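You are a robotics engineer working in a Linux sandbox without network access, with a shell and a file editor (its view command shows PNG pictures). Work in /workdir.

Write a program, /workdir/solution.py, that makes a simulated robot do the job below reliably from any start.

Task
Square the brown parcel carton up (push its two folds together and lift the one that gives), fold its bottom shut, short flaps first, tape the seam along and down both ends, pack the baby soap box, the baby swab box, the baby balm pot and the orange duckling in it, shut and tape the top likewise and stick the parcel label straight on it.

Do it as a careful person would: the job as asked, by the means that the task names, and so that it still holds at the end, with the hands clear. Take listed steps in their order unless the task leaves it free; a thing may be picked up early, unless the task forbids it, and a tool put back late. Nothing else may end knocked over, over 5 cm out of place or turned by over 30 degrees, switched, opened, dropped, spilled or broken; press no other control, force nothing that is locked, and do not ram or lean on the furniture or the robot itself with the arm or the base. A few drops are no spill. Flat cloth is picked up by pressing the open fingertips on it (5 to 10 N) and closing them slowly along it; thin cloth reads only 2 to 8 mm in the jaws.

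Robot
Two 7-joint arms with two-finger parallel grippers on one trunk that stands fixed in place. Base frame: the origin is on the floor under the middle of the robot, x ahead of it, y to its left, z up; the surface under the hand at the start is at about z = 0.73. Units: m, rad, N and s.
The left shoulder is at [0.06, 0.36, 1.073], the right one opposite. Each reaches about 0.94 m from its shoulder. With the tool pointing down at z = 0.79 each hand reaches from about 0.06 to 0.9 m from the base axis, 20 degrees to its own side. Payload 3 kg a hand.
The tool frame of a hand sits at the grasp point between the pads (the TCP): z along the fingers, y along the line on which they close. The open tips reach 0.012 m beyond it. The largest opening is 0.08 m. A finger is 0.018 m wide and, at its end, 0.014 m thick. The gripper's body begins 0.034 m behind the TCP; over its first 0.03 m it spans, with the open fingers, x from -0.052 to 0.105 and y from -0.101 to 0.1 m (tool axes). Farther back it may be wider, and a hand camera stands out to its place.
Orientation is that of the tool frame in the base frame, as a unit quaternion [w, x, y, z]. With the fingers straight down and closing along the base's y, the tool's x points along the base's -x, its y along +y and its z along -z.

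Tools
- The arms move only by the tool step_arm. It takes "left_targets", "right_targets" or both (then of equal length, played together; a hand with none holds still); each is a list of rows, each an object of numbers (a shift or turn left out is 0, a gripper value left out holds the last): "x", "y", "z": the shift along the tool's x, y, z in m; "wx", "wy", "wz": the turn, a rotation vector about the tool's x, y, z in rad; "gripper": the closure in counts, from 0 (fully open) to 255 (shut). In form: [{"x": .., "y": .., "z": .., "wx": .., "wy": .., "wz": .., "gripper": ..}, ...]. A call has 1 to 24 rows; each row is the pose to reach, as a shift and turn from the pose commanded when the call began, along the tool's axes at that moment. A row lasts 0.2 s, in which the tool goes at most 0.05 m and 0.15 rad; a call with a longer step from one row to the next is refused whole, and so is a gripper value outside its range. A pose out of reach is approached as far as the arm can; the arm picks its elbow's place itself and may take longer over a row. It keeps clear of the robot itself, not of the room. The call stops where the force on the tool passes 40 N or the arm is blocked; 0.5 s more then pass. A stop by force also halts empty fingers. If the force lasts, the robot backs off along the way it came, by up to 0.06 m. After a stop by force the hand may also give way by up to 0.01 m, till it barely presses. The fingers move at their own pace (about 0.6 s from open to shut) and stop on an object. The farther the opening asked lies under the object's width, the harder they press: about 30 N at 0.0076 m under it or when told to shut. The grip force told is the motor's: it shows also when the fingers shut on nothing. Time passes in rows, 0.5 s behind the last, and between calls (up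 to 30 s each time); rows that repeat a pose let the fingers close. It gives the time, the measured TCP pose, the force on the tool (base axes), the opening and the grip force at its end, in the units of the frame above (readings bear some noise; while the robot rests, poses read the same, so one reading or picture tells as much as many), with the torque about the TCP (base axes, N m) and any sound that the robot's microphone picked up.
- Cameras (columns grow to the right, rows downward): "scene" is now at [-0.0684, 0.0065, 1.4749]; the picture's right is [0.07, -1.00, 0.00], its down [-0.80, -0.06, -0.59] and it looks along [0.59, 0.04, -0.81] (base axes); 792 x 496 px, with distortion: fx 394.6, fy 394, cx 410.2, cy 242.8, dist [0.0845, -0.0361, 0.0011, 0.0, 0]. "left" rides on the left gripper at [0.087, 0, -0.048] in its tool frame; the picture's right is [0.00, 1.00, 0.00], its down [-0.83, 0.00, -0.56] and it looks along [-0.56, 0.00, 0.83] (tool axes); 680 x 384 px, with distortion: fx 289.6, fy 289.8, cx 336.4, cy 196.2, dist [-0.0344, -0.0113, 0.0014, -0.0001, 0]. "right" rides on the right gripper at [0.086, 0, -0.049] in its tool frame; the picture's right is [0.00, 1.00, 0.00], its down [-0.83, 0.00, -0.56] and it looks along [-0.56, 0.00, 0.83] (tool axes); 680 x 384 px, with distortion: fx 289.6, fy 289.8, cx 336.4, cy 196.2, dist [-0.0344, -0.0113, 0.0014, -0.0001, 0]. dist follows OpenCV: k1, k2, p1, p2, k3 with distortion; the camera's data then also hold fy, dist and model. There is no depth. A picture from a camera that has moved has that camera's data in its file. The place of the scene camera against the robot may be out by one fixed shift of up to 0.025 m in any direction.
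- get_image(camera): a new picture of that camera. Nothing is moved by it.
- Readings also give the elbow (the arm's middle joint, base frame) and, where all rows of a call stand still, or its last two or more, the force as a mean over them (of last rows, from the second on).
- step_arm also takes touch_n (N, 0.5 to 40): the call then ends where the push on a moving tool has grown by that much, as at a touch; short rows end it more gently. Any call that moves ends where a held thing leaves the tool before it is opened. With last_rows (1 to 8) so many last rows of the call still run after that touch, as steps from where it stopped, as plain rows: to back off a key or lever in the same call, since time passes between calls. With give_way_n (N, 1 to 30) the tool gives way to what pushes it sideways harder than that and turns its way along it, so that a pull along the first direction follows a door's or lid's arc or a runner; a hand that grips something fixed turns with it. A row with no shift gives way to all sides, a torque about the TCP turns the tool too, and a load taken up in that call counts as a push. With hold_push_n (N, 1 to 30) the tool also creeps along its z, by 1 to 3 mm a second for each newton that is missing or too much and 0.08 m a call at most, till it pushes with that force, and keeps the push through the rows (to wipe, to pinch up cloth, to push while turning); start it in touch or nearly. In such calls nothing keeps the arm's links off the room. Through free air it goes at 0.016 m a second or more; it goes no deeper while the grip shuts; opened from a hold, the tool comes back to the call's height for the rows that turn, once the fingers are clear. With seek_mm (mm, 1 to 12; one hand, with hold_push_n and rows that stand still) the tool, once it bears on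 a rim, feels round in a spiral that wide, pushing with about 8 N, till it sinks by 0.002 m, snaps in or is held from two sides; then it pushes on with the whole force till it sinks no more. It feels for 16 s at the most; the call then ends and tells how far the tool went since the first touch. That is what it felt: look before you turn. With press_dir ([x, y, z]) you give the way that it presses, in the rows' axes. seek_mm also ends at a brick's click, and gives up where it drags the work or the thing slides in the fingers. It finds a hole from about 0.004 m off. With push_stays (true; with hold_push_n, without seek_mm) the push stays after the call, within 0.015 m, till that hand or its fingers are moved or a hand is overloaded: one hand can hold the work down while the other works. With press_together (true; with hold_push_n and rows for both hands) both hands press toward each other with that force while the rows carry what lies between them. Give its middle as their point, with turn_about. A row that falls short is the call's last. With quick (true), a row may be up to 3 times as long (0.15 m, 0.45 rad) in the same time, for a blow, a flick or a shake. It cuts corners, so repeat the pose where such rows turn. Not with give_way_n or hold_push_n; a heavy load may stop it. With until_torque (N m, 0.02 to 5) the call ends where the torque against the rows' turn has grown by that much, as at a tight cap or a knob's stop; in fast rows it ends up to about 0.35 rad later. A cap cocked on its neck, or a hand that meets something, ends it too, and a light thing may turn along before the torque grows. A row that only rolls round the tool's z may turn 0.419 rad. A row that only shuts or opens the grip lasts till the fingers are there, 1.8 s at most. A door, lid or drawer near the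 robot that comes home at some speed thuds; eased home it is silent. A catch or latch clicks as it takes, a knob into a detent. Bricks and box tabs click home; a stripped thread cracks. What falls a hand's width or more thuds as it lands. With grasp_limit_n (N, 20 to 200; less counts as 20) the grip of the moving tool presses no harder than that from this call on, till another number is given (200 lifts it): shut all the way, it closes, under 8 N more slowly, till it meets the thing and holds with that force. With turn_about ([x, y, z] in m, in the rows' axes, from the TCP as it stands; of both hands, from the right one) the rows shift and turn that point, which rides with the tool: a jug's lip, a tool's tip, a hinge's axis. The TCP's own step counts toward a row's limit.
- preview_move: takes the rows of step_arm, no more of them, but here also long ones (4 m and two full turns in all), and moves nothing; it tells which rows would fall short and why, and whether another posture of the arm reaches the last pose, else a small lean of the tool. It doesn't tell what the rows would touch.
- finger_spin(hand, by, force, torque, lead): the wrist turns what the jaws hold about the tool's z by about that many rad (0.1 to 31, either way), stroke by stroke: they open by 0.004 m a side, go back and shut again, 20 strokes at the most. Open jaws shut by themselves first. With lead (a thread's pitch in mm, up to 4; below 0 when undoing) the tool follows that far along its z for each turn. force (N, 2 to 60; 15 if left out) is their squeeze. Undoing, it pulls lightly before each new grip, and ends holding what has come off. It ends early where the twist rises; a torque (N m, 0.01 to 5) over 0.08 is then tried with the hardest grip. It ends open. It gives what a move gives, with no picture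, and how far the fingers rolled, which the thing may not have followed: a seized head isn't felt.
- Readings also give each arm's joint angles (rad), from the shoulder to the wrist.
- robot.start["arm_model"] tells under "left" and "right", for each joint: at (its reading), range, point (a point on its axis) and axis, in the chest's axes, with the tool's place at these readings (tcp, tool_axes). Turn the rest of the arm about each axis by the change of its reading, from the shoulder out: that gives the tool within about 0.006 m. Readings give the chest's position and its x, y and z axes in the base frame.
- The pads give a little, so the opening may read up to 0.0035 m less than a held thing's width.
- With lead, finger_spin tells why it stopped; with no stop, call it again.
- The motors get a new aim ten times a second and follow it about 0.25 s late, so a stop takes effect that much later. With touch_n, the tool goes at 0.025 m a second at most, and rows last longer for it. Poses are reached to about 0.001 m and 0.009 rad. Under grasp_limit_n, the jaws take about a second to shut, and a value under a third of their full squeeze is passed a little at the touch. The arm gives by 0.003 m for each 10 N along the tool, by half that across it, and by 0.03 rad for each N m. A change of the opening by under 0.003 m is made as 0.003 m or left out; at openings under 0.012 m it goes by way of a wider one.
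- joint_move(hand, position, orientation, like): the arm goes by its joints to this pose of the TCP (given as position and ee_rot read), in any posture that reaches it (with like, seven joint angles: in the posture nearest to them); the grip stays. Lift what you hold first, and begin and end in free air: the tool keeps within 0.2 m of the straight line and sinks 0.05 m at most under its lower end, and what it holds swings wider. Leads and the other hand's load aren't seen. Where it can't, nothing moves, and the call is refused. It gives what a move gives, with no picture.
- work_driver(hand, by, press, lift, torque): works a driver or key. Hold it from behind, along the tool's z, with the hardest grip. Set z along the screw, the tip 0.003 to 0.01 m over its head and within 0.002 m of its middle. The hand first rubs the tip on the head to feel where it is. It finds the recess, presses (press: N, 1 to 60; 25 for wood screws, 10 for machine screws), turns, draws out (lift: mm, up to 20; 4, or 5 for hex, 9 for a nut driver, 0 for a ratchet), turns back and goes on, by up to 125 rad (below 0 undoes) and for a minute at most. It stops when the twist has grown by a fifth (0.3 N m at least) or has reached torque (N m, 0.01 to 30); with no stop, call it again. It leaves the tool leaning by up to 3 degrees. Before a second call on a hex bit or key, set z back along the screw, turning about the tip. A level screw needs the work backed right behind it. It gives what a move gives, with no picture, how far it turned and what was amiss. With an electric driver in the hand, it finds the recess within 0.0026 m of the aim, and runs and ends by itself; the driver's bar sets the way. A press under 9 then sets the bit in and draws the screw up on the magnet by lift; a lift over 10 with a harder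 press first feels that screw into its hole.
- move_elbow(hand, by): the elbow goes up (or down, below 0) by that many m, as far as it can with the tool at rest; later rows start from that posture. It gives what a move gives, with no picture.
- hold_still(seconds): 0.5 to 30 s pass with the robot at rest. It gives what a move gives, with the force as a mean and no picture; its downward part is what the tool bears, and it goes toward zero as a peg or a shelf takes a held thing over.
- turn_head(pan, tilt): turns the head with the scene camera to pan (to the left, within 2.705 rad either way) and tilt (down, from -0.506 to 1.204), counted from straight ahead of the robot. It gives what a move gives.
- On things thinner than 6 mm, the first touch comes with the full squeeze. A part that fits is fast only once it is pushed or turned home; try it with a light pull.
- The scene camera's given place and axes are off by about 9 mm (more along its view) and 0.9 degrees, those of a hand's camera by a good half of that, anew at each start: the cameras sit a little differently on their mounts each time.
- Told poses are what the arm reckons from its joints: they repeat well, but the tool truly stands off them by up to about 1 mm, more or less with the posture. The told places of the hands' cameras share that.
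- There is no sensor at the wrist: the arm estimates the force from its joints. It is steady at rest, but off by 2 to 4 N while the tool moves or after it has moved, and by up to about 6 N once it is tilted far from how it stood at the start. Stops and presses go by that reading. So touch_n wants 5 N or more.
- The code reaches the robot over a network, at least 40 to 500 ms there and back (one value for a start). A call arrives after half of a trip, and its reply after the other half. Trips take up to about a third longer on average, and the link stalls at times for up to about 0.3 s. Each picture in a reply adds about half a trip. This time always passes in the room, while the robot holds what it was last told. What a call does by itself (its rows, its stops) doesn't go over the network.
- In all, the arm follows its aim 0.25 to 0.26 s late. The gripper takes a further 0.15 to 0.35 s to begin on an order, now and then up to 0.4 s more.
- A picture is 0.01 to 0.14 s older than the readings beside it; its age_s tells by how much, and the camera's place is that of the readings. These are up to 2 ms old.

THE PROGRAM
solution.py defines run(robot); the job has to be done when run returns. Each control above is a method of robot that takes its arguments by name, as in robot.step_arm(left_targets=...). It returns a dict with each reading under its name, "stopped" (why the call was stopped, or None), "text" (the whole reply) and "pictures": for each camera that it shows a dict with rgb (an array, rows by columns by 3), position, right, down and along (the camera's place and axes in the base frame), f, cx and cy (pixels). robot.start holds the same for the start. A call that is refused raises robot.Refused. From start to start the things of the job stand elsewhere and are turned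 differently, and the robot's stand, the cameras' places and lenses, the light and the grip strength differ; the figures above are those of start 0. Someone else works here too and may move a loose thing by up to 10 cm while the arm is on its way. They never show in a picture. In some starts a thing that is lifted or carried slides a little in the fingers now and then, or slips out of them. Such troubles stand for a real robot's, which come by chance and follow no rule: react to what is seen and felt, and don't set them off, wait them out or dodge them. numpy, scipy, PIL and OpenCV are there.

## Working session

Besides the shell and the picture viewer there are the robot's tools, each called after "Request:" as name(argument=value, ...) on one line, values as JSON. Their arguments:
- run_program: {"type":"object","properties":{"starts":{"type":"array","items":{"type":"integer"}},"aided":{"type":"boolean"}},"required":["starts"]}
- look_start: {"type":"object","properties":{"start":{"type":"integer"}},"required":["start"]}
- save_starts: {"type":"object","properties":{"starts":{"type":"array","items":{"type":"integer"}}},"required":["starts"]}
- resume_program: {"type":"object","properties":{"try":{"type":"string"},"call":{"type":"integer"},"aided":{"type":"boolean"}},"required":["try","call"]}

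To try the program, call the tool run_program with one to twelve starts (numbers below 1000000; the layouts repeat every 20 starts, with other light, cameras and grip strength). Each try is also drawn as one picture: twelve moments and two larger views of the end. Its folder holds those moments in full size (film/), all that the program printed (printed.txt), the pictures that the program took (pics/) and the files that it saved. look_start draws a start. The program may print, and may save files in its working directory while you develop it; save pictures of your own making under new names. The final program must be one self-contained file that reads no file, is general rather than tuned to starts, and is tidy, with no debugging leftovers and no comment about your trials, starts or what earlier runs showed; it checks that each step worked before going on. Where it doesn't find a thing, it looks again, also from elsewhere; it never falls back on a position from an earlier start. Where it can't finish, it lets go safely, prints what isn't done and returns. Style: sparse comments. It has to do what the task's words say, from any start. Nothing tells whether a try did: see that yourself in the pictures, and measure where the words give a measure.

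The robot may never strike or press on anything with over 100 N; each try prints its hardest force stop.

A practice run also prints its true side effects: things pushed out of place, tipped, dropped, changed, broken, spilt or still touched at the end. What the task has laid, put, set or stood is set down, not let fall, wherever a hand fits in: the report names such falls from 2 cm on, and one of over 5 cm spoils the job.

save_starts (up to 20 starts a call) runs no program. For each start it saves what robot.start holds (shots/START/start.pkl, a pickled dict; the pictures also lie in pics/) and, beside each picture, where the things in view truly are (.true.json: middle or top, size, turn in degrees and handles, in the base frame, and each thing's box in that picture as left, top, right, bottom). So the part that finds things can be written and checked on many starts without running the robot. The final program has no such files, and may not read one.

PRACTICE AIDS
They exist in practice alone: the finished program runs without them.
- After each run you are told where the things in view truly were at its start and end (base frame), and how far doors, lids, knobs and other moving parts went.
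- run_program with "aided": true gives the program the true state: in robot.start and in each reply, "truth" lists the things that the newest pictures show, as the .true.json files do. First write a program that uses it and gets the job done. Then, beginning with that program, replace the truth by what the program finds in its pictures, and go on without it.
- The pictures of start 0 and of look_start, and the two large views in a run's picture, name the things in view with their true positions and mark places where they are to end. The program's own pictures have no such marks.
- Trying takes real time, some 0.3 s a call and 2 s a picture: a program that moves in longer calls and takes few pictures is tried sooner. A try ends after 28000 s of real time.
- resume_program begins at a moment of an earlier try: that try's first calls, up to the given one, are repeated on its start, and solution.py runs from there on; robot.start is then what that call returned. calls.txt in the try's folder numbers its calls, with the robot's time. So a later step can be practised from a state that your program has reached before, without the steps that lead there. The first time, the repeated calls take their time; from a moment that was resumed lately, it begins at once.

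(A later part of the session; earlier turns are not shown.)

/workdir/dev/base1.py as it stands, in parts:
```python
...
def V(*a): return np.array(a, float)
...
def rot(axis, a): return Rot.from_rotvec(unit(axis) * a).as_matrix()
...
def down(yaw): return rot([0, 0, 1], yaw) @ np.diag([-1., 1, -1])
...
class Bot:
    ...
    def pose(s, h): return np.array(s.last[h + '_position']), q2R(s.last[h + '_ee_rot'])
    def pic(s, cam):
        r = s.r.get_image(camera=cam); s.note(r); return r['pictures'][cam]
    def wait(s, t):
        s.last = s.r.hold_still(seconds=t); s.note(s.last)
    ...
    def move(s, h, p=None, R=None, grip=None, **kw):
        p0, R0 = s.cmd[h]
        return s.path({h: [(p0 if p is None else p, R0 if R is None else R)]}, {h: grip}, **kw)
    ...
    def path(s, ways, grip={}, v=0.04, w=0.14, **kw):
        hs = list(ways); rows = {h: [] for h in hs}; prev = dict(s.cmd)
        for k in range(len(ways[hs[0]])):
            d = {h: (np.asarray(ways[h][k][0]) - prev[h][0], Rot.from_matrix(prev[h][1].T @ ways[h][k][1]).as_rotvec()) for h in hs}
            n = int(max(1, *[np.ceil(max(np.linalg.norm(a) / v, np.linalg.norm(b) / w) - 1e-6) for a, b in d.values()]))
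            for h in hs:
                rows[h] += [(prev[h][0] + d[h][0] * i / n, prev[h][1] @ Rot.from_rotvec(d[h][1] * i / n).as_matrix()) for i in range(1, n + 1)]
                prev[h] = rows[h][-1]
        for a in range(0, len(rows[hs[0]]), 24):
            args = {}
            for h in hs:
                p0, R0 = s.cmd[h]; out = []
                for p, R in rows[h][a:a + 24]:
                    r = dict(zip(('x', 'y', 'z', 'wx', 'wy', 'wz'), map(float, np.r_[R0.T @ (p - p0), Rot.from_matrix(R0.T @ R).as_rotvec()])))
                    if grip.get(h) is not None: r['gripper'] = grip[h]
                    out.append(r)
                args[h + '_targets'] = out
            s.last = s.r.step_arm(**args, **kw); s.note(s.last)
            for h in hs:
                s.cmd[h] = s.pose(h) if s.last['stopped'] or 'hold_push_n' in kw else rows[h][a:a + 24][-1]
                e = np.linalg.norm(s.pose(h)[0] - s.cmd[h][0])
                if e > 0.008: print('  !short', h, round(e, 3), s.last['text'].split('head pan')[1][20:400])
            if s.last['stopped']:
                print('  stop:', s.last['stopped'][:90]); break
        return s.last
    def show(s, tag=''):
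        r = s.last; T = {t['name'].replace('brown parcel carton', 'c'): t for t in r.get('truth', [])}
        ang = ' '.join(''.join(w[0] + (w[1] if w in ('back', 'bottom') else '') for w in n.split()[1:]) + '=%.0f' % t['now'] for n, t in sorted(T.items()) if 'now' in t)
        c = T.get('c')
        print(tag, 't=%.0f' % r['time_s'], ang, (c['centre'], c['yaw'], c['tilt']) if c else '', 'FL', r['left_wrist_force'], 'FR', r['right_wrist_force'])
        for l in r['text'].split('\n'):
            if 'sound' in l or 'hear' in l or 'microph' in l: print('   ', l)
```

Request:
run_program(starts=[5])

```text
start 5: the program ran to its end; ended at 18 s after 9 calls; force stops 0; side effects: none; picture: runs/006_start5/film.png
truly, at the start (base frame, m): brown parcel carton middle [0.363, -0.131, 0.732], turned 0.0 degrees; baby soap box middle [0.385, 0.268, 0.754], turned -38.0 degrees; brown parcel carton inside top [0.363, -0.18, 0.808], turned 0.0 degrees; baby swab box middle [0.43, 0.137, 0.759], turned -28.0 degrees; baby balm pot middle [0.339, 0.194, 0.758], turned -122.0 degrees; orange duckling middle [0.476, 0.212, 0.761], turned 168.0 degrees; parcel label middle [0.613, 0.176, 0.805], turned -76.0 degrees; label feeder middle [0.638, 0.182, 0.767], turned -76.0 degrees; gift board middle [0.409, 0.203, 0.734], turned -122.0 degrees; brown parcel carton back bottom flap middle [0.513, -0.225, 0.741], turned to 0.0 degrees (shut 90.0, open 0.0); brown parcel carton back wall middle [0.513, -0.131, 0.741], turned to 178.0 degrees (shut 90.0, open 0.0); brown parcel carton back top flap middle [0.513, -0.037, 0.741], turned to 0.0 degrees (shut 90.0, open 0.0); brown parcel carton right top flap middle [0.544, -0.041, 0.734], turned to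 -0.0 degrees (shut 90.0, open 0.0); brown parcel carton front bottom flap middle [0.363, -0.224, 0.732], turned to 0.0 degrees (shut 90.0, open 0.0); brown parcel carton left bottom flap middle [0.333, -0.22, 0.738], turned to 0.0 degrees (shut 90.0, open 0.0); brown parcel carton front top flap middle [0.364, -0.037, 0.732], turned to 0.0 degrees (shut 90.0, open 0.0)
truly, at the end (base frame, m): brown parcel carton middle [0.363, -0.131, 0.732], turned 0.0 degrees; baby soap box middle [0.385, 0.268, 0.754], turned -38.0 degrees; brown parcel carton inside top [0.363, -0.18, 0.808], turned 0.0 degrees; baby swab box middle [0.43, 0.137, 0.759], turned -28.0 degrees; baby balm pot middle [0.339, 0.194, 0.758], turned -122.0 degrees; orange duckling middle [0.476, 0.212, 0.761], turned 168.0 degrees; parcel label middle [0.613, 0.176, 0.805], turned -76.0 degrees; brown parcel carton left wall middle [0.333, -0.13, 0.738], turned to 2.0 degrees (shut 90.0, open 0.0); brown parcel carton left bottom flap middle [0.333, -0.22, 0.738], turned to 0.0 degrees (shut 90.0, open 0.0); brown parcel carton left top flap middle [0.333, -0.041, 0.738], turned to 0.0 degrees (shut 90.0, open 0.0); brown parcel carton back bottom flap middle [0.513, -0.225, 0.741], turned to 0.0 degrees (shut 90.0, open 0.0); brown parcel carton back wall middle [0.513, -0.131, 0.741], turned to 178.0 degrees (shut 90.0, open 0.0); brown parcel carton front bottom flap middle [0.363, -0.224, 0.732], turned to 0.0 degrees (shut 90.0, open 0.0); brown parcel carton front top flap middle [0.364, -0.037, 0.732], turned to 0.0 degrees (shut 90.0, open 0.0); brown parcel carton right top flap middle [0.544, -0.041, 0.734], turned to -0.0 degrees (shut 90.0, open 0.0); brown parcel carton back top flap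 middle [0.513, -0.037, 0.741], turned to 0.0 degrees (shut 90.0, open 0.0)
truly, parts that move: brown parcel carton back bottom flap turns from 90 (shut) to 0 (open) degrees: 0 at the start, 0 to 0 on the way, 0 at the end; brown parcel carton back wall turns from 90 (shut) to 0 (open) degrees: 178 at the start, 178 to 178 on the way, 178 at the end; brown parcel carton back top flap turns from 90 (shut) to 0 (open) degrees: 0 at the start, 0 to 0 on the way, 0 at the end; brown parcel carton right top flap turns from 90 (shut) to 0 (open) degrees: -0 at the start, -0 to -0 on the way, -0 at the end; brown parcel carton front bottom flap turns from 90 (shut) to 0 (open) degrees: 0 at the start, 0 to 0 on the way, 0 at the end; brown parcel carton left bottom flap turns from 90 (shut) to 0 (open) degrees: 0 at the start, 0 to 0 on the way, 0 at the end; brown parcel carton front top flap turns from 90 (shut) to 0 (open) degrees: 0 at the start, 0 to 0 on the way, 0 at the end; brown parcel carton left wall turns from 90 (shut) to 0 (open) degrees: 2 at the start, 2 to 2 on the way, 2 at the end
a left [ 0.9  0.3 -0.2] [-0.0025  0.0036  0.0014] [1.232, 0.187, 0.099, 2.349, -0.904, 0.688, 2.07]
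a right [-0.4 -0.4 -0.1] [ 0.     0.004 -0.   ] [0.253, 0.44, 0.131, 1.932, -0.077, 0.777, 0.426]
w left [ 0.6  0.2 -0.1] [-0.0025  0.0036  0.0014] [1.229, 0.185, 0.101, 2.351, -0.906, 0.686, 2.07]
w right [ 0.2 -0.4  0.2] [ 0.     0.002 -0.002] [0.253, 0.44, 0.131, 1.93, -0.077, 0.777, 0.428]
b left [ 0.4 -0.3  0. ] [-0.0025  0.0036  0.0014] [1.955, 0.656, -0.627, 2.304, -0.627, 0.258, 2.054]
b right [ 0.3  0.5 -0.3] [ 0.     0.004 -0.   ] [0.279, 0.724, 0.096, 1.887, -0.12, 0.538, 0.456]
w left [ 0.5 -0.4  0. ] [-0.0025  0.0036  0.0014] [1.953, 0.654, -0.627, 2.304, -0.627, 0.258, 2.053]
w right [0.2 0.  0. ] [ 0.     0.002 -0.002] [0.279, 0.723, 0.094, 1.888, -0.12, 0.538, 0.456]
c left [ 0.4 -0.2  0.2] [-0.0025  0.0036  0.0014] [2.22, 0.463, -0.88, 2.389, -0.438, 0.389, 1.813]
c right [-0.5  0.  -0.4] [ 0.     0.002 -0.002] [0.26, 0.532, 0.119, 1.936, -0.094, 0.681, 0.438]
d left [ 0.9  0.  -0.1] [-0.0025  0.0036  0.0014] [2.22, 0.464, -0.88, 2.389, -0.438, 0.387, 1.815]
d right [ 0.  -0.   0.2] [ 0.0014  0.0024 -0.0047] [-0.014, 0.0, 0.15, 2.581, 0.003, 0.56, -0.363]
d left [ 0.8  0.  -0.1] [-0.0025  0.0036  0.0014] [2.22, 0.464, -0.88, 2.389, -0.438, 0.387, 1.815]
d right [0.  0.1 0.1] [ 0.0014  0.0024 -0.0047] [-0.014, 0.002, 0.15, 2.581, 0.003, 0.56, -0.363]
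e left [ 0.5 -0.2 -0.1] [-0.0025  0.0036  0.0014] [2.22, 0.463, -0.88, 2.389, -0.438, 0.387, 1.815]
e right [0.  0.5 0.3] [-0.006  0.004 -0.004] [0.131, 0.293, 0.159, 2.164, -0.077, 0.695, 0.347]
w left [ 0.8  0.  -0.1] [-0.0025  0.0036  0.0014] [2.22, 0.464, -0.88, 2.389, -0.438, 0.387, 1.815]
w right [-0.3  0.1  0.1] [-0.002  0.002 -0.   ] [0.129, 0.291, 0.161, 2.169, -0.075, 0.689, 0.339]
```

```bash
cd /workdir/dev && python3 - <<'EOF'
s=open('base1.py').read()
s=s.replace("""if e > 0.008: print('  !short', h, round(e, 3), s.last['text'].split('head pan')[1][20:400])""","""if e > 0.006:
                    print('  !short', h, round(e, 3), s.last[h + '_joint angles'], s.extra())
                    if np.linalg.norm(s.last[h + '_wrist_force']) < 7: s.cmd[h] = s.pose(h)""")
s=s.replace("""    def show(s""","""    def extra(s):
        return [l for l in s.last['text'].split('\\n') if not l.startswith(('left_','right_','chest','head','time_s','left joints allow','right joints allow','stops so far'))]
    def show(s""")
s=s.replace("""        for l in r['text'].split('\\n'):
            if 'sound' in l or 'hear' in l or 'microph' in l: print('   ', l)""","""        if s.extra(): print('    ', s.extra())""")
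open('base1.py','w').write(s)
EOF
cat > e3.py <<'EOF'
def run(robot):
    b = Bot(robot)
    y=-0.131; x0=0.258; xh=0.468; z0=0.733
    RL=down(0)@rot(Y,-30*D); RR=down(0)
    b.path({'left':[(V(x0-0.03,y,0.9),RL)],'right':[(V(0.64,y,0.9),RR)]},{'left':255,'right':255})
    b.path({'left':[(V(x0-0.03,y,0.747),RL),(V(x0-0.016,y,0.7465),RL)],'right':[(V(0.64,y,0.744),RR),(V(0.632,y,0.744),RR)]},v=0.03)
    print(b.last['text'])
    b.move('left',V(x0-0.016,y,0.7465),RL)
    b.move('right',V(0.632,y,0.744),RR)
    b.pic('scene'); b.wait(0.5)
    b.show('ready')
    for dx in (0.628,0.625,0.622):
        b.move('right',V(dx,y,0.744)); b.show(str(dx))
    def at(a): return V(xh-0.004+0.15*np.cos(a*D)+0.009,y,z0+0.15*np.sin(a*D)+0.003-0.01*np.sin(a*D)),RR
    for a0,a1 in ((4,10),(10,30),(30,60),(60,90)):
        b.path({'right':[at(a) for a in np.arange(a0,a1+.1,2)]}); b.show('a%d'%a1)
    b.pic('scene')
    p=b.cmd['right'][0]
    b.move('right',p+V(0.10,0,0.0),v=0.01); b.show('back')
    b.wait(3); b.show('wait')
    b.pic('scene')
EOF
cat base1.py e3.py > ../solution.py
```

```text
(no output)
```

Request:
run_program(starts=[5], aided=true)

```text
start 5: the program ran to its end; ended at 28 s after 17 calls; force stops 0; side effects: none; picture: runs/007_start5/film.png
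truly, at the start (base frame, m): brown parcel carton middle [0.363, -0.131, 0.732], turned 0.0 degrees; baby soap box middle [0.385, 0.268, 0.754], turned -38.0 degrees; brown parcel carton inside top [0.363, -0.18, 0.808], turned 0.0 degrees; baby swab box middle [0.43, 0.137, 0.759], turned -28.0 degrees; baby balm pot middle [0.339, 0.194, 0.758], turned -122.0 degrees; orange duckling middle [0.476, 0.212, 0.761], turned 168.0 degrees; parcel label middle [0.613, 0.176, 0.805], turned -76.0 degrees; label feeder middle [0.638, 0.182, 0.767], turned -76.0 degrees; gift board middle [0.409, 0.203, 0.734], turned -122.0 degrees; brown parcel carton back bottom flap middle [0.513, -0.225, 0.741], turned to 0.0 degrees (shut 90.0, open 0.0); brown parcel carton back wall middle [0.513, -0.131, 0.741], turned to 178.0 degrees (shut 90.0, open 0.0); brown parcel carton back top flap middle [0.513, -0.037, 0.741], turned to 0.0 degrees (shut 90.0, open 0.0); brown parcel carton right top flap middle [0.544, -0.041, 0.734], turned to -0.0 degrees (shut 90.0, open 0.0); brown parcel carton front bottom flap middle [0.363, -0.224, 0.732], turned to 0.0 degrees (shut 90.0, open 0.0); brown parcel carton left bottom flap middle [0.333, -0.22, 0.738], turned to 0.0 degrees (shut 90.0, open 0.0); brown parcel carton front top flap middle [0.364, -0.037, 0.732], turned to 0.0 degrees (shut 90.0, open 0.0)
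truly, at the end (base frame, m): brown parcel carton middle [0.358, -0.131, 0.732], turned 0.0 degrees; baby soap box middle [0.385, 0.268, 0.754], turned -38.0 degrees; brown parcel carton inside top [0.358, -0.18, 0.808], turned 0.0 degrees; baby swab box middle [0.43, 0.137, 0.759], turned -28.0 degrees; baby balm pot middle [0.339, 0.194, 0.758], turned -122.0 degrees; orange duckling middle [0.476, 0.212, 0.761], turned 168.0 degrees; parcel label middle [0.613, 0.176, 0.805], turned -76.0 degrees; brown parcel carton left wall middle [0.328, -0.131, 0.738], turned to 2.0 degrees (shut 90.0, open 0.0); brown parcel carton left top flap middle [0.328, -0.041, 0.738], turned to 0.0 degrees (shut 90.0, open 0.0); brown parcel carton left bottom flap middle [0.328, -0.221, 0.738], turned to 0.0 degrees (shut 90.0, open 0.0); brown parcel carton back wall middle [0.508, -0.131, 0.741], turned to 178.0 degrees (shut 90.0, open 0.0); brown parcel carton front top flap middle [0.358, -0.037, 0.732], turned to 0.0 degrees (shut 90.0, open 0.0); brown parcel carton front bottom flap middle [0.358, -0.225, 0.732], turned to 0.0 degrees (shut 90.0, open 0.0); brown parcel carton right top flap middle [0.538, -0.041, 0.734], turned to -0.0 degrees (shut 90.0, open 0.0); brown parcel carton back bottom flap middle [0.508, -0.224, 0.741], turned to 0.0 degrees (shut 90.0, open 0.0); brown parcel carton back top flap middle [0.508, -0.037, 0.741], turned to 0.0 degrees (shut 90.0, open 0.0)
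truly, parts that move: brown parcel carton back bottom flap turns from 90 (shut) to 0 (open) degrees: 0 at the start, 0 to 0 on the way, 0 at the end; brown parcel carton back wall turns from 90 (shut) to 0 (open) degrees: 178 at the start, 178 to 178 on the way, 178 at the end; brown parcel carton back top flap turns from 90 (shut) to 0 (open) degrees: 0 at the start, 0 to 0 on the way, 0 at the end; brown parcel carton right top flap turns from 90 (shut) to 0 (open) degrees: -0 at the start, -0 to -0 on the way, -0 at the end; brown parcel carton front bottom flap turns from 90 (shut) to 0 (open) degrees: 0 at the start, 0 to 0 on the way, 0 at the end; brown parcel carton left bottom flap turns from 90 (shut) to 0 (open) degrees: 0 at the start, 0 to 0 on the way, 0 at the end; brown parcel carton front top flap turns from 90 (shut) to 0 (open) degrees: 0 at the start, 0 to 0 on the way, 0 at the end; brown parcel carton left wall turns from 90 (shut) to 0 (open) degrees: 2 at the start, 2 to 2 on the way, 2 at the end
t_joint angles: [1.967, 0.695, -0.632, 2.295, -0.588, 0.236, 2.039]
left_elbow: [0.0072, 0.1069, 1.2731]
left hand out of reach, approached as far as the arm can: row 6 (row 6: the arm would meet the robot's body; short by 0.003 m and 0.0 rad)
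right_position: [0.6399, -0.1311, 0.7443]
right_ee_rot: [-0.001, 0.0, 1.0, 0.0]
right_wrist_force: [-0.2, 0.7, 0.1]
right_wrist_torque: [-0.03, -0.02, -0.02]
right_opening: 0.0
right_grip_force: 34.3
right_joint angles: [0.283, 0.759, 0.091, 1.876, -0.126, 0.515, 0.457]
right_elbow: [0.3241, -0.2759, 1.246]
left joints allow a turn about the tool's z of: [0.698, -0.698]
right joints allow a turn about the tool's z of: [2.269, -4.712]
chest position: [-0.0001, 0.0001, 1.073]
chest axes: [[1.0, 0.0, 0.0001], [0.0, 1.0, -0.0001], [-0.0001, 0.0001, 1.0]]
head pan, tilt: [0.161, 0.955]
  !short left 0.012 [1.963, 0.695, -0.634, 2.297, -0.59, 0.232, 2.037] ["left hand out of reach, approached as far as the arm can: row 1 (row 1: the arm would meet the robot's body; short by 0.012 m and 0.0 rad)"]
ready t=8 babof=0 batf=0 baw=178 fbof=0 ftf=0 lbof=0 ltf=0 lw=2 rtf=-0 ([0.363, -0.131, 0.732], 0.0, 0) FL [-1.0, 0.9, -0.4] FR [0.4, -0.3, -0.8]
0.628 t=9 babof=0 batf=0 baw=178 fbof=0 ftf=0 lbof=0 ltf=0 lw=2 rtf=-0 ([0.363, -0.131, 0.732], 0.0, 0) FL [-1.0, 0.8, -0.3] FR [0.6, 0.2, 0.5]
0.625 t=10 babof=0 batf=0 baw=178 fbof=0 ftf=0 lbof=0 ltf=0 lw=2 rtf=-0 ([0.361, -0.13, 0.732], 0.0, 0) FL [-1.0, 0.9, -0.3] FR [0.2, 0.7, 0.4]
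0.622 t=10 babof=0 batf=0 baw=178 fbof=0 ftf=0 lbof=0 ltf=0 lw=2 rtf=-0 ([0.358, -0.131, 0.732], 0.0, 0) FL [-1.1, 0.8, -0.3] FR [0.8, 0.0, -0.1]
a10 t=12 babof=0 batf=0 baw=178 fbof=0 ftf=0 lbof=0 ltf=0 lw=2 rtf=-0 ([0.358, -0.131, 0.732], 0.0, 0) FL [-1.1, 0.8, -0.4] FR [-1.0, -0.3, -0.4]
a30 t=14 babof=0 batf=0 baw=178 fbof=0 ftf=0 lbof=0 ltf=0 lw=2 rtf=-0 ([0.358, -0.131, 0.732], 0.0, 0) FL [-1.2, 0.8, -0.3] FR [0.4, -0.1, -0.5]
a60 t=18 babof=0 batf=0 baw=178 fbof=0 ftf=0 lbof=0 ltf=0 lw=2 rtf=-0 ([0.358, -0.131, 0.732], 0.0, 0) FL [-1.2, 0.8, -0.3] FR [0.3, -0.6, -0.6]
a90 t=22 babof=0 batf=0 baw=178 fbof=0 ftf=0 lbof=0 ltf=0 lw=2 rtf=-0 ([0.358, -0.131, 0.732], 0.0, 0) FL [-1.2, 0.9, -0.3] FR [-1.0, -0.1, -0.3]
back t=25 babof=0 batf=0 baw=178 fbof=0 ftf=0 lbof=0 ltf=0 lw=2 rtf=-0 ([0.358, -0.131, 0.732], 0.0, 0) FL [-1.6, 0.7, -0.2] FR [-0.8, 1.1, -1.0]
wait t=28 babof=0 batf=0 baw=178 fbof=0 ftf=0 lbof=0 ltf=0 lw=2 rtf=-0 ([0.358, -0.131, 0.732], 0.0, 0) FL [-1.5, 0.7, -0.2] FR [-0.8, 1.0, -1.1]
```

```bash
cd /workdir/dev && cat > e3.py <<'EOF'
def run(robot):
    b = Bot(robot)
    y=-0.112; x0=0.391; xh=x0+0.21; z0=0.733; xf=x0+0.36
    RL=down(0)@rot(Y,-30*D); RR=down(0)
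    b.path({'left':[(V(x0-0.03,y,0.9),RL)],'right':[(V(xf+0.02,y,0.9),RR)]},{'left':255,'right':255})
    b.path({'left':[(V(x0-0.03,y,0.747),RL),(V(x0-0.016,y,0.7465),RL)],'right':[(V(xf+0.02,y,0.744),RR),(V(xf+0.014,y,0.744),RR)]},v=0.03)
    b.pic('scene'); b.wait(0.5)
    b.show('ready')
    for dx in (0.01,0.007,0.004):
        b.move('right',V(xf+dx,y,0.744)); b.show(str(dx))
    def at(a): return V(xh-0.004+0.15*np.cos(a*D)+0.009,y,z0+0.15*np.sin(a*D)+0.003-0.01*np.sin(a*D)),RR
    for a0,a1 in ((4,10),(10,30),(30,60),(60,90)):
        b.path({'right':[at(a) for a in np.arange(a0,a1+.1,2)]}); b.show('a%d'%a1)
    b.pic('scene')
    p=b.cmd['right'][0]
    b.move('right',p+V(0.10,0,0.0),v=0.01); b.show('back')
    b.wait(3); b.show('wait')
    b.pic('scene')
EOF
cat base1.py e3.py > ../solution.py
```

```text
(no output)
```

Request:
run_program(starts=[19], aided=true)

```text
start 19: the program ran to its end; ended at 32 s after 15 calls; force stops 0; side effects: none; picture: runs/008_start19/film.png
truly, at the start (base frame, m): brown parcel carton middle [0.496, -0.112, 0.732], turned 0.0 degrees; baby soap box middle [0.394, 0.339, 0.754], turned 5.0 degrees; brown parcel carton inside top [0.496, -0.162, 0.808], turned 0.0 degrees; baby swab box middle [0.516, 0.272, 0.759], turned 15.0 degrees; baby balm pot middle [0.411, 0.252, 0.758], turned -79.0 degrees; orange duckling middle [0.5, 0.359, 0.761], turned -149.0 degrees; parcel label middle [0.673, 0.147, 0.805], turned -67.0 degrees; brown parcel carton left bottom flap middle [0.466, -0.202, 0.738], turned to 0.0 degrees (shut 90.0, open 0.0); brown parcel carton left wall middle [0.465, -0.112, 0.738], turned to 2.0 degrees (shut 90.0, open 0.0); brown parcel carton front bottom flap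 middle [0.496, -0.206, 0.732], turned to 0.0 degrees (shut 90.0, open 0.0); brown parcel carton back bottom flap middle [0.646, -0.206, 0.741], turned to 0.0 degrees (shut 90.0, open 0.0); brown parcel carton back wall middle [0.645, -0.112, 0.741], turned to 178.0 degrees (shut 90.0, open 0.0); brown parcel carton left top flap middle [0.465, -0.022, 0.738], turned to 0.0 degrees (shut 90.0, open 0.0); gift board middle [0.457, 0.307, 0.734], turned -79.0 degrees; brown parcel carton front top flap middle [0.495, -0.018, 0.732], turned to 0.0 degrees (shut 90.0, open 0.0); blue tape gun middle [0.467, -0.401, 0.759], turned -7.0 degrees
truly, at the end (base frame, m): baby soap box middle [0.394, 0.339, 0.754], turned 5.0 degrees; brown parcel carton inside top [0.491, -0.162, 0.808], turned 0.0 degrees; baby swab box middle [0.516, 0.272, 0.759], turned 15.0 degrees; baby balm pot middle [0.411, 0.252, 0.758], turned -79.0 degrees; orange duckling middle [0.5, 0.359, 0.761], turned -149.0 degrees; parcel label middle [0.673, 0.147, 0.805], turned -67.0 degrees; brown parcel carton left wall middle [0.461, -0.112, 0.738], turned to 2.0 degrees (shut 90.0, open 0.0); brown parcel carton left bottom flap middle [0.461, -0.202, 0.738], turned to 0.0 degrees (shut 90.0, open 0.0); brown parcel carton left top flap middle [0.461, -0.022, 0.738], turned to 0.0 degrees (shut 90.0, open 0.0); brown parcel carton back wall middle [0.641, -0.112, 0.741], turned to 178.0 degrees (shut 90.0, open 0.0); brown parcel carton front bottom flap middle [0.491, -0.206, 0.732], turned to 0.0 degrees (shut 90.0, open 0.0); brown parcel carton front top flap middle [0.491, -0.018, 0.732], turned to 0.0 degrees (shut 90.0, open 0.0); brown parcel carton right top flap middle [0.671, -0.022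, 0.734], turned to -0.0 degrees (shut 90.0, open 0.0); brown parcel carton back bottom flap middle [0.641, -0.206, 0.741], turned to 0.0 degrees (shut 90.0, open 0.0); brown parcel carton back top flap middle [0.641, -0.018, 0.741], turned to 0.0 degrees (shut 90.0, open 0.0); parcel leaflet middle [0.914, -0.15, 0.863], turned -98.0 degrees
truly, parts that move: brown parcel carton left bottom flap turns from 90 (shut) to 0 (open) degrees: 0 at the start, 0 to 0 on the way, 0 at the end; brown parcel carton left wall turns from 90 (shut) to 0 (open) degrees: 2 at the start, 2 to 2 on the way, 2 at the end; brown parcel carton front bottom flap turns from 90 (shut) to 0 (open) degrees: 0 at the start, 0 to 0 on the way, 0 at the end; brown parcel carton back bottom flap turns from 90 (shut) to 0 (open) degrees: 0 at the start, 0 to 0 on the way, 0 at the end; brown parcel carton back wall turns from 90 (shut) to 0 (open) degrees: 178 at the start, 178 to 178 on the way, 178 at the end; brown parcel carton left top flap turns from 90 (shut) to 0 (open) degrees: 0 at the start, 0 to 0 on the way, 0 at the end; brown parcel carton front top flap turns from 90 (shut) to 0 (open) degrees: 0 at the start, 0 to 0 on the way, 0 at the end; brown parcel carton right top flap turns from 90 (shut) to 0 (open) degrees: -0 at the start, -0 to -0 on the way, -0 at the end
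ready t=8 babof=0 batf=0 baw=178 fbof=0 ftf=0 lbof=0 ltf=0 lw=2 rtf=-0  FL [-0.2, -2.4, -2.9] FR [0.2, -1.0, 1.4]
0.01 t=9 babof=0 batf=0 baw=178 fbof=0 ftf=0 lbof=0 ltf=0 lw=2 rtf=-0  FL [-0.3, -2.4, -2.9] FR [1.5, -1.9, 1.5]
0.007 t=11 babof=0 batf=0 baw=178 fbof=0 ftf=0 lbof=0 ltf=0 lw=2 rtf=-0  FL [-0.2, -2.4, -2.9] FR [1.2, -2.0, 3.0]
0.004 t=12 babof=0 batf=0 baw=178 fbof=0 ftf=0 lbof=0 ltf=0 lw=2 rtf=-0  FL [-0.2, -2.4, -3.0] FR [1.6, -2.1, 1.2]
a10 t=14 babof=0 batf=0 baw=178 fbof=0 ftf=0 lbof=0 ltf=0 lw=2 rtf=-0  FL [-0.2, -2.5, -3.0] FR [0.1, -0.7, -0.4]
a30 t=17 babof=0 batf=0 baw=178 fbof=0 ftf=0 lbof=0 ltf=0 lw=2 rtf=-0  FL [-0.2, -2.4, -2.9] FR [0.9, -1.0, 1.5]
a60 t=21 babof=0 batf=0 baw=178 fbof=0 ftf=0 lbof=0 ltf=0 lw=2 rtf=-0  FL [-0.1, -2.7, -3.1] FR [1.8, -1.2, 1.1]
a90 t=25 babof=0 batf=0 baw=178 fbof=0 ftf=0 lbof=0 ltf=0 lw=2 rtf=-0  FL [-0.1, -2.5, -3.0] FR [1.4, -2.2, 1.3]
back t=28 babof=0 batf=0 baw=178 fbof=0 ftf=0 lbof=0 ltf=0 lw=2 rtf=-0  FL [-0.1, -2.7, -2.9] FR [-0.6, -0.8, 0.4]
wait t=32 babof=0 batf=0 baw=178 fbof=0 ftf=0 lbof=0 ltf=0 lw=2 rtf=-0  FL [-0.1, -2.8, -2.9] FR [-0.5, -0.8, 0.5]
```

```bash
cd /workdir/dev && cat > e3.py <<'EOF'
def run(robot):
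    b = Bot(robot)
    y=-0.112; x0=0.391; xh=x0+0.21; z0=0.733; xf=x0+0.36
    RL=down(0)@rot(Y,-30*D); RR=down(0)
    b.path({'left':[(V(x0-0.03,y,0.9),RL)],'right':[(V(xf+0.02,y,0.9),RR)]},{'left':255,'right':255})
    b.pic('scene')
    b.path({'left':[(V(x0-0.03,y,0.747),RL),(V(x0-0.010,y,0.746),RL)],'right':[(V(xf+0.02,y,0.7435),RR),(V(xf+0.014,y,0.7435),RR)]},v=0.03)
    b.wait(0.5)
    b.show('ready'); f0=b.last['left_wrist_force'][0]
    for dx in np.arange(0.01,-0.01,-0.001):
        b.move('right',V(xf+dx,y,0.7435)); b.show('%.3f'%dx)
        if b.last['left_wrist_force'][0]-f0<-4: break
    def at(a): return V(xh+dx+0.15*np.cos(a*D),y,0.7435+0.15*np.sin(a*D)-0.005-0.012*np.sin(a*D)),RR
    for a0,a1 in ((3,4),(5,6),(8,10),(12,20),(22,30),(32,60),(62,90)):
        b.path({'right':[at(a) for a in np.arange(a0,a1+.1,1 if a0<7 else 2)]}); b.show('a%d'%a1)
    b.pic('scene')
    p=b.cmd['right'][0]
    b.move('right',p+V(0.10,0,0.0),v=0.01); b.show('back')
    b.wait(3); b.show('wait')
    b.pic('scene')
EOF
cat base1.py e3.py > ../solution.py
```

```text
(no output)
```

Request:
run_program(starts=[19], aided=true)

```text
start 19: the program ran to its end; ended at 42 s after 27 calls; force stops 1, the hardest at 41 N; side effects: pc carton left is still touched; picture: runs/009_start19/film.png
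truly, at the start (base frame, m): brown parcel carton middle [0.496, -0.112, 0.732], turned 0.0 degrees; baby soap box middle [0.394, 0.339, 0.754], turned 5.0 degrees; brown parcel carton inside top [0.496, -0.162, 0.808], turned 0.0 degrees; baby swab box middle [0.516, 0.272, 0.759], turned 15.0 degrees; baby balm pot middle [0.411, 0.252, 0.758], turned -79.0 degrees; orange duckling middle [0.5, 0.359, 0.761], turned -149.0 degrees; parcel label middle [0.673, 0.147, 0.805], turned -67.0 degrees; brown parcel carton left bottom flap middle [0.466, -0.202, 0.738], turned to 0.0 degrees (shut 90.0, open 0.0); brown parcel carton left wall middle [0.465, -0.112, 0.738], turned to 2.0 degrees (shut 90.0, open 0.0); brown parcel carton front bottom flap middle [0.496, -0.206, 0.732], turned to 0.0 degrees (shut 90.0, open 0.0); brown parcel carton back bottom flap middle [0.646, -0.206, 0.741], turned to 0.0 degrees (shut 90.0, open 0.0); brown parcel carton back wall middle [0.645, -0.112, 0.741], turned to 178.0 degrees (shut 90.0, open 0.0); brown parcel carton left top flap middle [0.465, -0.022, 0.738], turned to 0.0 degrees (shut 90.0, open 0.0); gift board middle [0.457, 0.307, 0.734], turned -79.0 degrees; brown parcel carton front top flap middle [0.495, -0.018, 0.732], turned to 0.0 degrees (shut 90.0, open 0.0); blue tape gun middle [0.467, -0.401, 0.759], turned -7.0 degrees
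truly, at the end (base frame, m): baby soap box middle [0.394, 0.339, 0.754], turned 5.0 degrees; brown parcel carton inside top [0.466, -0.165, 0.808], turned 0.0 degrees; baby swab box middle [0.516, 0.272, 0.759], turned 15.0 degrees; baby balm pot middle [0.411, 0.252, 0.758], turned -79.0 degrees; orange duckling middle [0.5, 0.359, 0.761], turned -149.0 degrees; parcel label middle [0.673, 0.147, 0.805], turned -67.0 degrees; brown parcel carton left wall middle [0.436, -0.115, 0.738], turned to 2.0 degrees (shut 90.0, open 0.0); brown parcel carton left bottom flap middle [0.436, -0.205, 0.738], turned to 0.1 degrees (shut 90.0, open 0.0); brown parcel carton left top flap middle [0.436, -0.025, 0.738], turned to 0.0 degrees (shut 90.0, open 0.0); brown parcel carton front bottom flap middle [0.466, -0.209, 0.732], turned to 0.1 degrees (shut 90.0, open 0.0); brown parcel carton front top flap middle [0.466, -0.021, 0.732], turned to 0.1 degrees (shut 90.0, open 0.0); brown parcel carton back wall middle [0.616, -0.114, 0.741], turned to 178.0 degrees (shut 90.0, open 0.0); brown parcel carton right top flap middle [0.646, -0.024, 0.734], turned to -0.1 degrees (shut 90.0, open 0.0); brown parcel carton back top flap middle [0.616, -0.021, 0.741], turned to 0.5 degrees (shut 90.0, open 0.0); brown parcel carton back bottom flap middle [0.616, -0.208, 0.741], turned to 0.5 degrees (shut 90.0, open 0.0); parcel leaflet middle [0.914, -0.15, 0.863], turned -98.0 degrees
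truly, parts that move: brown parcel carton left bottom flap turns from 90 (shut) to 0 (open) degrees: 0 at the start, 0 to 0.1 on the way, 0.1 at the end; brown parcel carton left wall turns from 90 (shut) to 0 (open) degrees: 2 at the start, 2 to 2 on the way, 2 at the end; brown parcel carton front bottom flap turns from 90 (shut) to 0 (open) degrees: 0 at the start, 0 to 0.1 on the way, 0.1 at the end; brown parcel carton back bottom flap turns from 90 (shut) to 0 (open) degrees: 0 at the start, 0 to 0.5 on the way, 0.5 at the end; brown parcel carton back wall turns from 90 (shut) to 0 (open) degrees: 178 at the start, 178 to 178 on the way, 178 at the end; brown parcel carton left top flap turns from 90 (shut) to 0 (open) degrees: 0 at the start, 0 to 0 on the way, 0 at the end; brown parcel carton front top flap turns from 90 (shut) to 0 (open) degrees: 0 at the start, 0 to 0.1 on the way, 0.1 at the end; brown parcel carton right top flap turns from 90 (shut) to 0 (open) degrees: -0 at the start, -0.1 to -0 on the way, -0.1 at the end
w=178 fbof=0 ftf=0 lbof=0 ltf=0 lw=2 rtf=-0 ([0.492, -0.112, 0.732], 0.0, 0) FL [-1.4, -1.6, -2.1] FR [1.1, -2.3, 0.8]
0.003 t=17 babof=0 batf=0 baw=178 fbof=0 ftf=0 lbof=0 ltf=0 lw=2 rtf=-0 ([0.491, -0.112, 0.732], 0.0, 0) FL [-2.9, -0.6, 0.2] FR [2.0, -2.0, 0.6]
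0.002 t=18 babof=0 batf=0 baw=178 fbof=0 ftf=0 lbof=0 ltf=0 lw=2 rtf=-0 ([0.491, -0.112, 0.732], 0.0, 0) FL [-3.0, -1.1, -0.2] FR [2.9, -1.8, 2.0]
0.001 t=19 babof=0 batf=0 baw=178 fbof=0 ftf=0 lbof=0 ltf=0 lw=2 rtf=-0 ([0.49, -0.112, 0.732], 0.0, 0) FL [-3.9, -0.8, 0.2] FR [4.3, -2.6, 1.4]
0.000 t=20 babof=0 batf=0 baw=178 fbof=0 ftf=0 lbof=0 ltf=0 lw=2 rtf=-0 ([0.49, -0.113, 0.732], 0.0, 0) FL [-4.8, -0.7, 0.5] FR [5.8, -2.0, 1.1]
-0.001 t=21 babof=0 batf=0 baw=178 fbof=0 ftf=0 lbof=0 ltf=0 lw=2 rtf=-0 ([0.489, -0.113, 0.732], 0.0, 0) FL [-6.3, -0.8, 0.6] FR [8.4, -0.8, 0.5]
a4 t=22 babof=0 batf=0 baw=178 fbof=0 ftf=0 lbof=0 ltf=0 lw=2 rtf=-0 ([0.488, -0.113, 0.733], 0.0, 1) FL [-6.4, -0.9, 0.7] FR [8.6, -0.5, -0.4]
a6 t=23 babof=0 batf=0 baw=178 fbof=0 ftf=0 lbof=0 ltf=0 lw=2 rtf=-0 ([0.488, -0.113, 0.734], 0.0, 1) FL [-7.3, -0.1, 1.0] FR [8.9, -0.1, 1.0]
a10 t=24 babof=0 batf=0 baw=178 fbof=0 ftf=0 lbof=0 ltf=0 lw=2 rtf=-0 ([0.488, -0.113, 0.737], 0.0, 3) FL [-7.7, -0.4, 1.4] FR [8.4, -2.1, -0.1]
  !short right 0.006 [0.307, 0.929, 0.051, 1.395, -0.061, 0.81, 0.379] []
a20 t=26 babof=0 batf=0 baw=178 fbof=0 ftf=0 lbof=0 ltf=0 lw=2 rtf=-0 ([0.485, -0.114, 0.744], 0.0, 7) FL [-10.9, -1.4, 1.9] FR [12.9, -0.9, 1.2]
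  !short right 0.01 [0.307, 0.85, 0.052, 1.471, -0.061, 0.805, 0.384] []
a30 t=28 babof=0 batf=0 baw=178 fbof=0 ftf=0 lbof=0 ltf=0 lw=2 rtf=-0 ([0.48, -0.115, 0.752], 0.0, 11) FL [-16.0, -1.3, 4.2] FR [22.2, -0.9, 3.6]
  stop: stopped in row 10 (right hand): the force on the tool passed its limit at 41 N (the readin
a60 t=31 babof=0 batf=0 baw=178 fbof=0 ftf=0 lbof=0 ltf=0 lw=2 rtf=-0 ([0.466, -0.115, 0.732], 0.0, 0) FL [0.6, -0.3, -0.8] FR [1.3, -2.1, 0.7]
     ['stopped in row 10 (right hand): the force on the tool passed its limit at 41 N (the readings are from after the stop); the commanded pose is now the measured one']
a90 t=35 babof=0 batf=0 baw=178 fbof=0 ftf=0 lbof=0 ltf=0 lw=2 rtf=-0 ([0.466, -0.115, 0.732], 0.0, 0) FL [0.2, 0.6, 0.7] FR [0.1, -1.7, 1.4]
back t=38 babof=0 batf=0 baw=178 fbof=0 ftf=0 lbof=0 ltf=0 lw=2 rtf=-0  FL [0.2, 0.3, 1.0] FR [-0.4, -0.9, 0.2]
wait t=42 babof=0 batf=0 baw=178 fbof=0 ftf=0 lbof=0 ltf=0 lw=2 rtf=-0  FL [0.4, 0.3, 0.9] FR [-0.4, -1.0, 0.4]
```

```bash
cd /workdir/dev && python3 - <<'EOF'
s=open('base1.py').read()
a=s.index("    def show(s"); 
s=s[:a]+'''    def show(s, tag='', full=False):
        r = s.last; T = {t['name'].replace('brown parcel carton', 'c'): t for t in r.get('truth', [])}
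        ang = {''.join(w[0] + (w[1] if w in ('back', 'bottom') else '') for w in n.split()[1:]): t['now'] for n, t in sorted(T.items()) if 'now' in t}
        if 'baw' in ang: ang['lw'] = 180 - ang.pop('baw')
        ang = ' '.join('%s=%.1f' % (k, v) for k, v in ang.items() if full or abs(v) > 1)
        c = T.get('c')
        print(tag, 't=%.0f' % r['time_s'], ang, (c['centre'], c['yaw'], c['tilt']) if c else '', 'L', r['left_wrist_force'], 'R', r['right_wrist_force'])
        if s.extra(): print('    ', s.extra())
    def ang(s, n):
        T = {t['name'].replace('brown parcel carton', 'c'): t for t in s.last.get('truth', [])}
        if n == 'wall':
            return T['c left wall']['now'] if 'c left wall' in T else 180 - T['c back wall']['now']
        return T['c ' + n]['now']
'''
open('base1.py','w').write(s)
EOF
cat > e3.py <<'EOF'
def run(robot):
    b = Bot(robot)
    y=-0.112; x0=0.391; xf=x0+0.36
    b.path({'left':[(V(x0-0.03,y,0.9),down(0))],'right':[(V(xf+0.02,y,0.9),down(0))]},{'left':255,'right':255})
    b.pic('scene')
    for tl,tr in ((0,0),(-5,-10)):
        RL=down(0)@rot(Y,tl*D); RR=down(0)@rot(Y,tr*D)
        zl=0.7432+abs(tl)*0.00015; zr=0.7432+abs(tr)*0.00015
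        b.path({'left':[(V(x0-0.025,y,zl),RL),(V(x0-0.012,y,zl),RL)],'right':[(V(xf+0.025,y,zr),RR),(V(xf+0.012,y,zr),RR)]},v=0.03)
        b.wait(0.5)
        b.show('ready'); f0=b.last['left_wrist_force'][0]
        for dx in np.arange(0.010,-0.02,-0.001):
            b.path({'right':[(V(xf+dx,y,zr),RR)],'left':[(V(x0-dx,y,zl),RL)]}); b.show('%.3f'%dx)
            if b.last['left_wrist_force'][0]-f0<-28 or b.ang('wall')>15: break
        if b.ang('wall')>5: break
    b.pic('scene')
EOF
cat base1.py e3.py > ../solution.py
```

```text
(no output)
```

Request:
run_program(starts=[19], aided=true)

```text
start 19: the program ran to its end; ended at 42 s after 37 calls; force stops 0; side effects: pc carton is still touched; pc carton back is still touched; pc carton left is still touched; picture: runs/010_start19/film.png
truly, at the start (base frame, m): brown parcel carton middle [0.496, -0.112, 0.732], turned 0.0 degrees; baby soap box middle [0.394, 0.339, 0.754], turned 5.0 degrees; brown parcel carton inside top [0.496, -0.162, 0.808], turned 0.0 degrees; baby swab box middle [0.516, 0.272, 0.759], turned 15.0 degrees; baby balm pot middle [0.411, 0.252, 0.758], turned -79.0 degrees; orange duckling middle [0.5, 0.359, 0.761], turned -149.0 degrees; parcel label middle [0.673, 0.147, 0.805], turned -67.0 degrees; brown parcel carton left bottom flap middle [0.466, -0.202, 0.738], turned to 0.0 degrees (shut 90.0, open 0.0); brown parcel carton left wall middle [0.465, -0.112, 0.738], turned to 2.0 degrees (shut 90.0, open 0.0); brown parcel carton front bottom flap middle [0.496, -0.206, 0.732], turned to 0.0 degrees (shut 90.0, open 0.0); brown parcel carton back bottom flap middle [0.646, -0.206, 0.741], turned to 0.0 degrees (shut 90.0, open 0.0); brown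 parcel carton back wall middle [0.645, -0.112, 0.741], turned to 178.0 degrees (shut 90.0, open 0.0); brown parcel carton left top flap middle [0.465, -0.022, 0.738], turned to 0.0 degrees (shut 90.0, open 0.0); gift board middle [0.457, 0.307, 0.734], turned -79.0 degrees; brown parcel carton front top flap middle [0.495, -0.018, 0.732], turned to 0.0 degrees (shut 90.0, open 0.0); blue tape gun middle [0.467, -0.401, 0.759], turned -7.0 degrees
truly, at the end (base frame, m): baby soap box middle [0.394, 0.339, 0.754], turned 5.0 degrees; brown parcel carton inside top [0.495, -0.163, 0.808], turned 0.0 degrees; baby swab box middle [0.516, 0.272, 0.759], turned 15.0 degrees; baby balm pot middle [0.411, 0.252, 0.758], turned -79.0 degrees; orange duckling middle [0.5, 0.359, 0.761], turned -149.0 degrees; parcel label middle [0.673, 0.147, 0.805], turned -67.0 degrees; brown parcel carton left wall middle [0.465, -0.114, 0.742], turned to 4.6 degrees (shut 90.0, open 0.0); brown parcel carton back wall middle [0.645, -0.114, 0.748], turned to 175.4 degrees (shut 90.0, open 0.0); brown parcel carton left bottom flap middle [0.465, -0.204, 0.742], turned to 0.0 degrees (shut 90.0, open 0.0); brown parcel carton right top flap middle [0.676, -0.024, 0.738], turned to -0.0 degrees (shut 90.0, open 0.0); brown parcel carton left top flap middle [0.465, -0.024, 0.742], turned to 0.0 degrees (shut 90.0, open 0.0); brown parcel carton back bottom flap middle [0.645, -0.208, 0.748], turned to 0.0 degrees (shut 90.0, open 0.0); brown parcel carton back top flap middle [0.645, -0.02, 0.748], turned to 0.0 degrees (shut 90.0, open 0.0); brown parcel carton front bottom flap middle [0.495, -0.207, 0.732], turned to 0.0 degrees (shut 90.0, open 0.0); brown parcel carton front top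 flap middle [0.496, -0.02, 0.732], turned to 0.0 degrees (shut 90.0, open 0.0); parcel leaflet middle [0.914, -0.15, 0.863], turned -98.0 degrees
truly, parts that move: brown parcel carton left bottom flap turns from 90 (shut) to 0 (open) degrees: 0 at the start, 0 to 0 on the way, 0 at the end; brown parcel carton left wall turns from 90 (shut) to 0 (open) degrees: 2 at the start, 2 to 4.6 on the way, 4.6 at the end; brown parcel carton front bottom flap turns from 90 (shut) to 0 (open) degrees: 0 at the start, 0 to 0 on the way, 0 at the end; brown parcel carton back bottom flap turns from 90 (shut) to 0 (open) degrees: 0 at the start, 0 to 0 on the way, 0 at the end; brown parcel carton back wall turns from 90 (shut) to 0 (open) degrees: 178 at the start, 175.4 to 178 on the way, 175.4 at the end; brown parcel carton left top flap turns from 90 (shut) to 0 (open) degrees: 0 at the start, 0 to 0 on the way, 0 at the end; brown parcel carton front top flap turns from 90 (shut) to 0 (open) degrees: 0 at the start, 0 to 0 on the way, 0 at the end; brown parcel carton right top flap turns from 90 (shut) to 0 (open) degrees: -0 at the start, -0 to -0 on the way, -0 at the end
.2]
0.010 t=28 lw=2.0 ([0.497, -0.112, 0.732], 0.0, 0) L [0.9, -3.3, -3.3] R [1.0, -0.9, 0.9]
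0.009 t=28 lw=2.0 ([0.496, -0.112, 0.732], 0.0, 0) L [0.3, -2.7, -3.2] R [1.8, -2.0, 0.1]
0.008 t=30 lw=2.0 ([0.497, -0.112, 0.732], 0.0, 0) L [-2.1, -2.8, -2.9] R [4.9, -1.0, -0.4]
0.007 t=30 lw=2.0 ([0.496, -0.112, 0.732], 0.0, 0) L [-4.1, -2.5, -3.2] R [6.4, -0.9, -0.1]
0.006 t=31 lw=2.0 ([0.496, -0.112, 0.732], 0.0, 0) L [-6.1, -2.5, -2.8] R [8.5, -1.5, -0.6]
0.005 t=33 lw=2.0 ([0.496, -0.112, 0.732], 0.0, 0) L [-7.7, -2.9, -2.3] R [9.7, -1.0, -0.1]
0.004 t=34 lw=2.0 ([0.496, -0.112, 0.732], 0.0, 0) L [-9.9, -2.5, -1.9] R [12.5, -0.7, 0.1]
  !short left 0.006 [0.733, 0.675, 0.208, 2.086, -0.524, 0.389, 1.375] []
0.003 t=35 lw=2.0 ([0.496, -0.112, 0.733], 0.0, 0) L [-10.9, -2.4, -2.4] R [13.6, -0.7, 0.2]
  !short right 0.007 [0.353, 0.986, -0.009, 1.457, -0.106, 0.525, 0.435] []
  !short left 0.008 [0.733, 0.675, 0.209, 2.084, -0.522, 0.391, 1.372] []
0.002 t=36 lw=2.0 ([0.496, -0.113, 0.733], 0.0, 1) L [-14.5, -2.1, -1.6] R [16.5, -0.9, 0.2]
  !short right 0.007 [0.353, 0.984, -0.01, 1.463, -0.106, 0.522, 0.436] []
  !short left 0.009 [0.731, 0.675, 0.211, 2.086, -0.52, 0.391, 1.37] []
0.001 t=37 lw=2.0 ([0.496, -0.113, 0.733], 0.0, 1) L [-17.0, -1.9, -2.9] R [19.0, -1.2, 0.2]
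  !short right 0.009 [0.353, 0.983, -0.01, 1.466, -0.108, 0.518, 0.438] []
  !short left 0.01 [0.73, 0.675, 0.213, 2.086, -0.518, 0.393, 1.368] []
0.000 t=38 lw=2.0 ([0.496, -0.113, 0.733], 0.0, 1) L [-19.9, -1.9, -0.9] R [22.1, -0.9, 0.2]
  !short right 0.01 [0.353, 0.981, -0.01, 1.466, -0.108, 0.518, 0.436] []
  !short left 0.011 [0.73, 0.677, 0.213, 2.082, -0.517, 0.394, 1.367] []
-0.001 t=39 lw=3.9 ([0.496, -0.113, 0.732], 0.0, 0) L [-21.0, -0.7, -1.0] R [22.4, -1.0, 0.7]
  !short right 0.011 [0.353, 0.979, -0.01, 1.471, -0.108, 0.515, 0.436] []
  !short left 0.012 [0.728, 0.677, 0.215, 2.082, -0.517, 0.394, 1.363] []
-0.002 t=40 lw=4.0 ([0.496, -0.113, 0.732], 0.0, 0) L [-23.6, -1.5, -0.7] R [25.1, -0.1, 0.6]
  !short right 0.012 [0.353, 0.974, -0.012, 1.477, -0.108, 0.513, 0.438] []
  !short left 0.013 [0.726, 0.677, 0.216, 2.082, -0.515, 0.396, 1.361] []
-0.003 t=40 lw=4.5 ([0.495, -0.113, 0.732], 0.0, 0) L [-25.6, -1.5, -0.5] R [27.6, -0.1, 1.3]
  !short right 0.013 [0.353, 0.974, -0.012, 1.478, -0.108, 0.508, 0.438] []
  !short left 0.014 [0.726, 0.679, 0.218, 2.08, -0.513, 0.4, 1.36] []
-0.004 t=42 lw=4.6 ([0.495, -0.114, 0.732], 0.0, 0) L [-28.2, 0.6, 0.7] R [30.8, -0.1, 1.8]
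```

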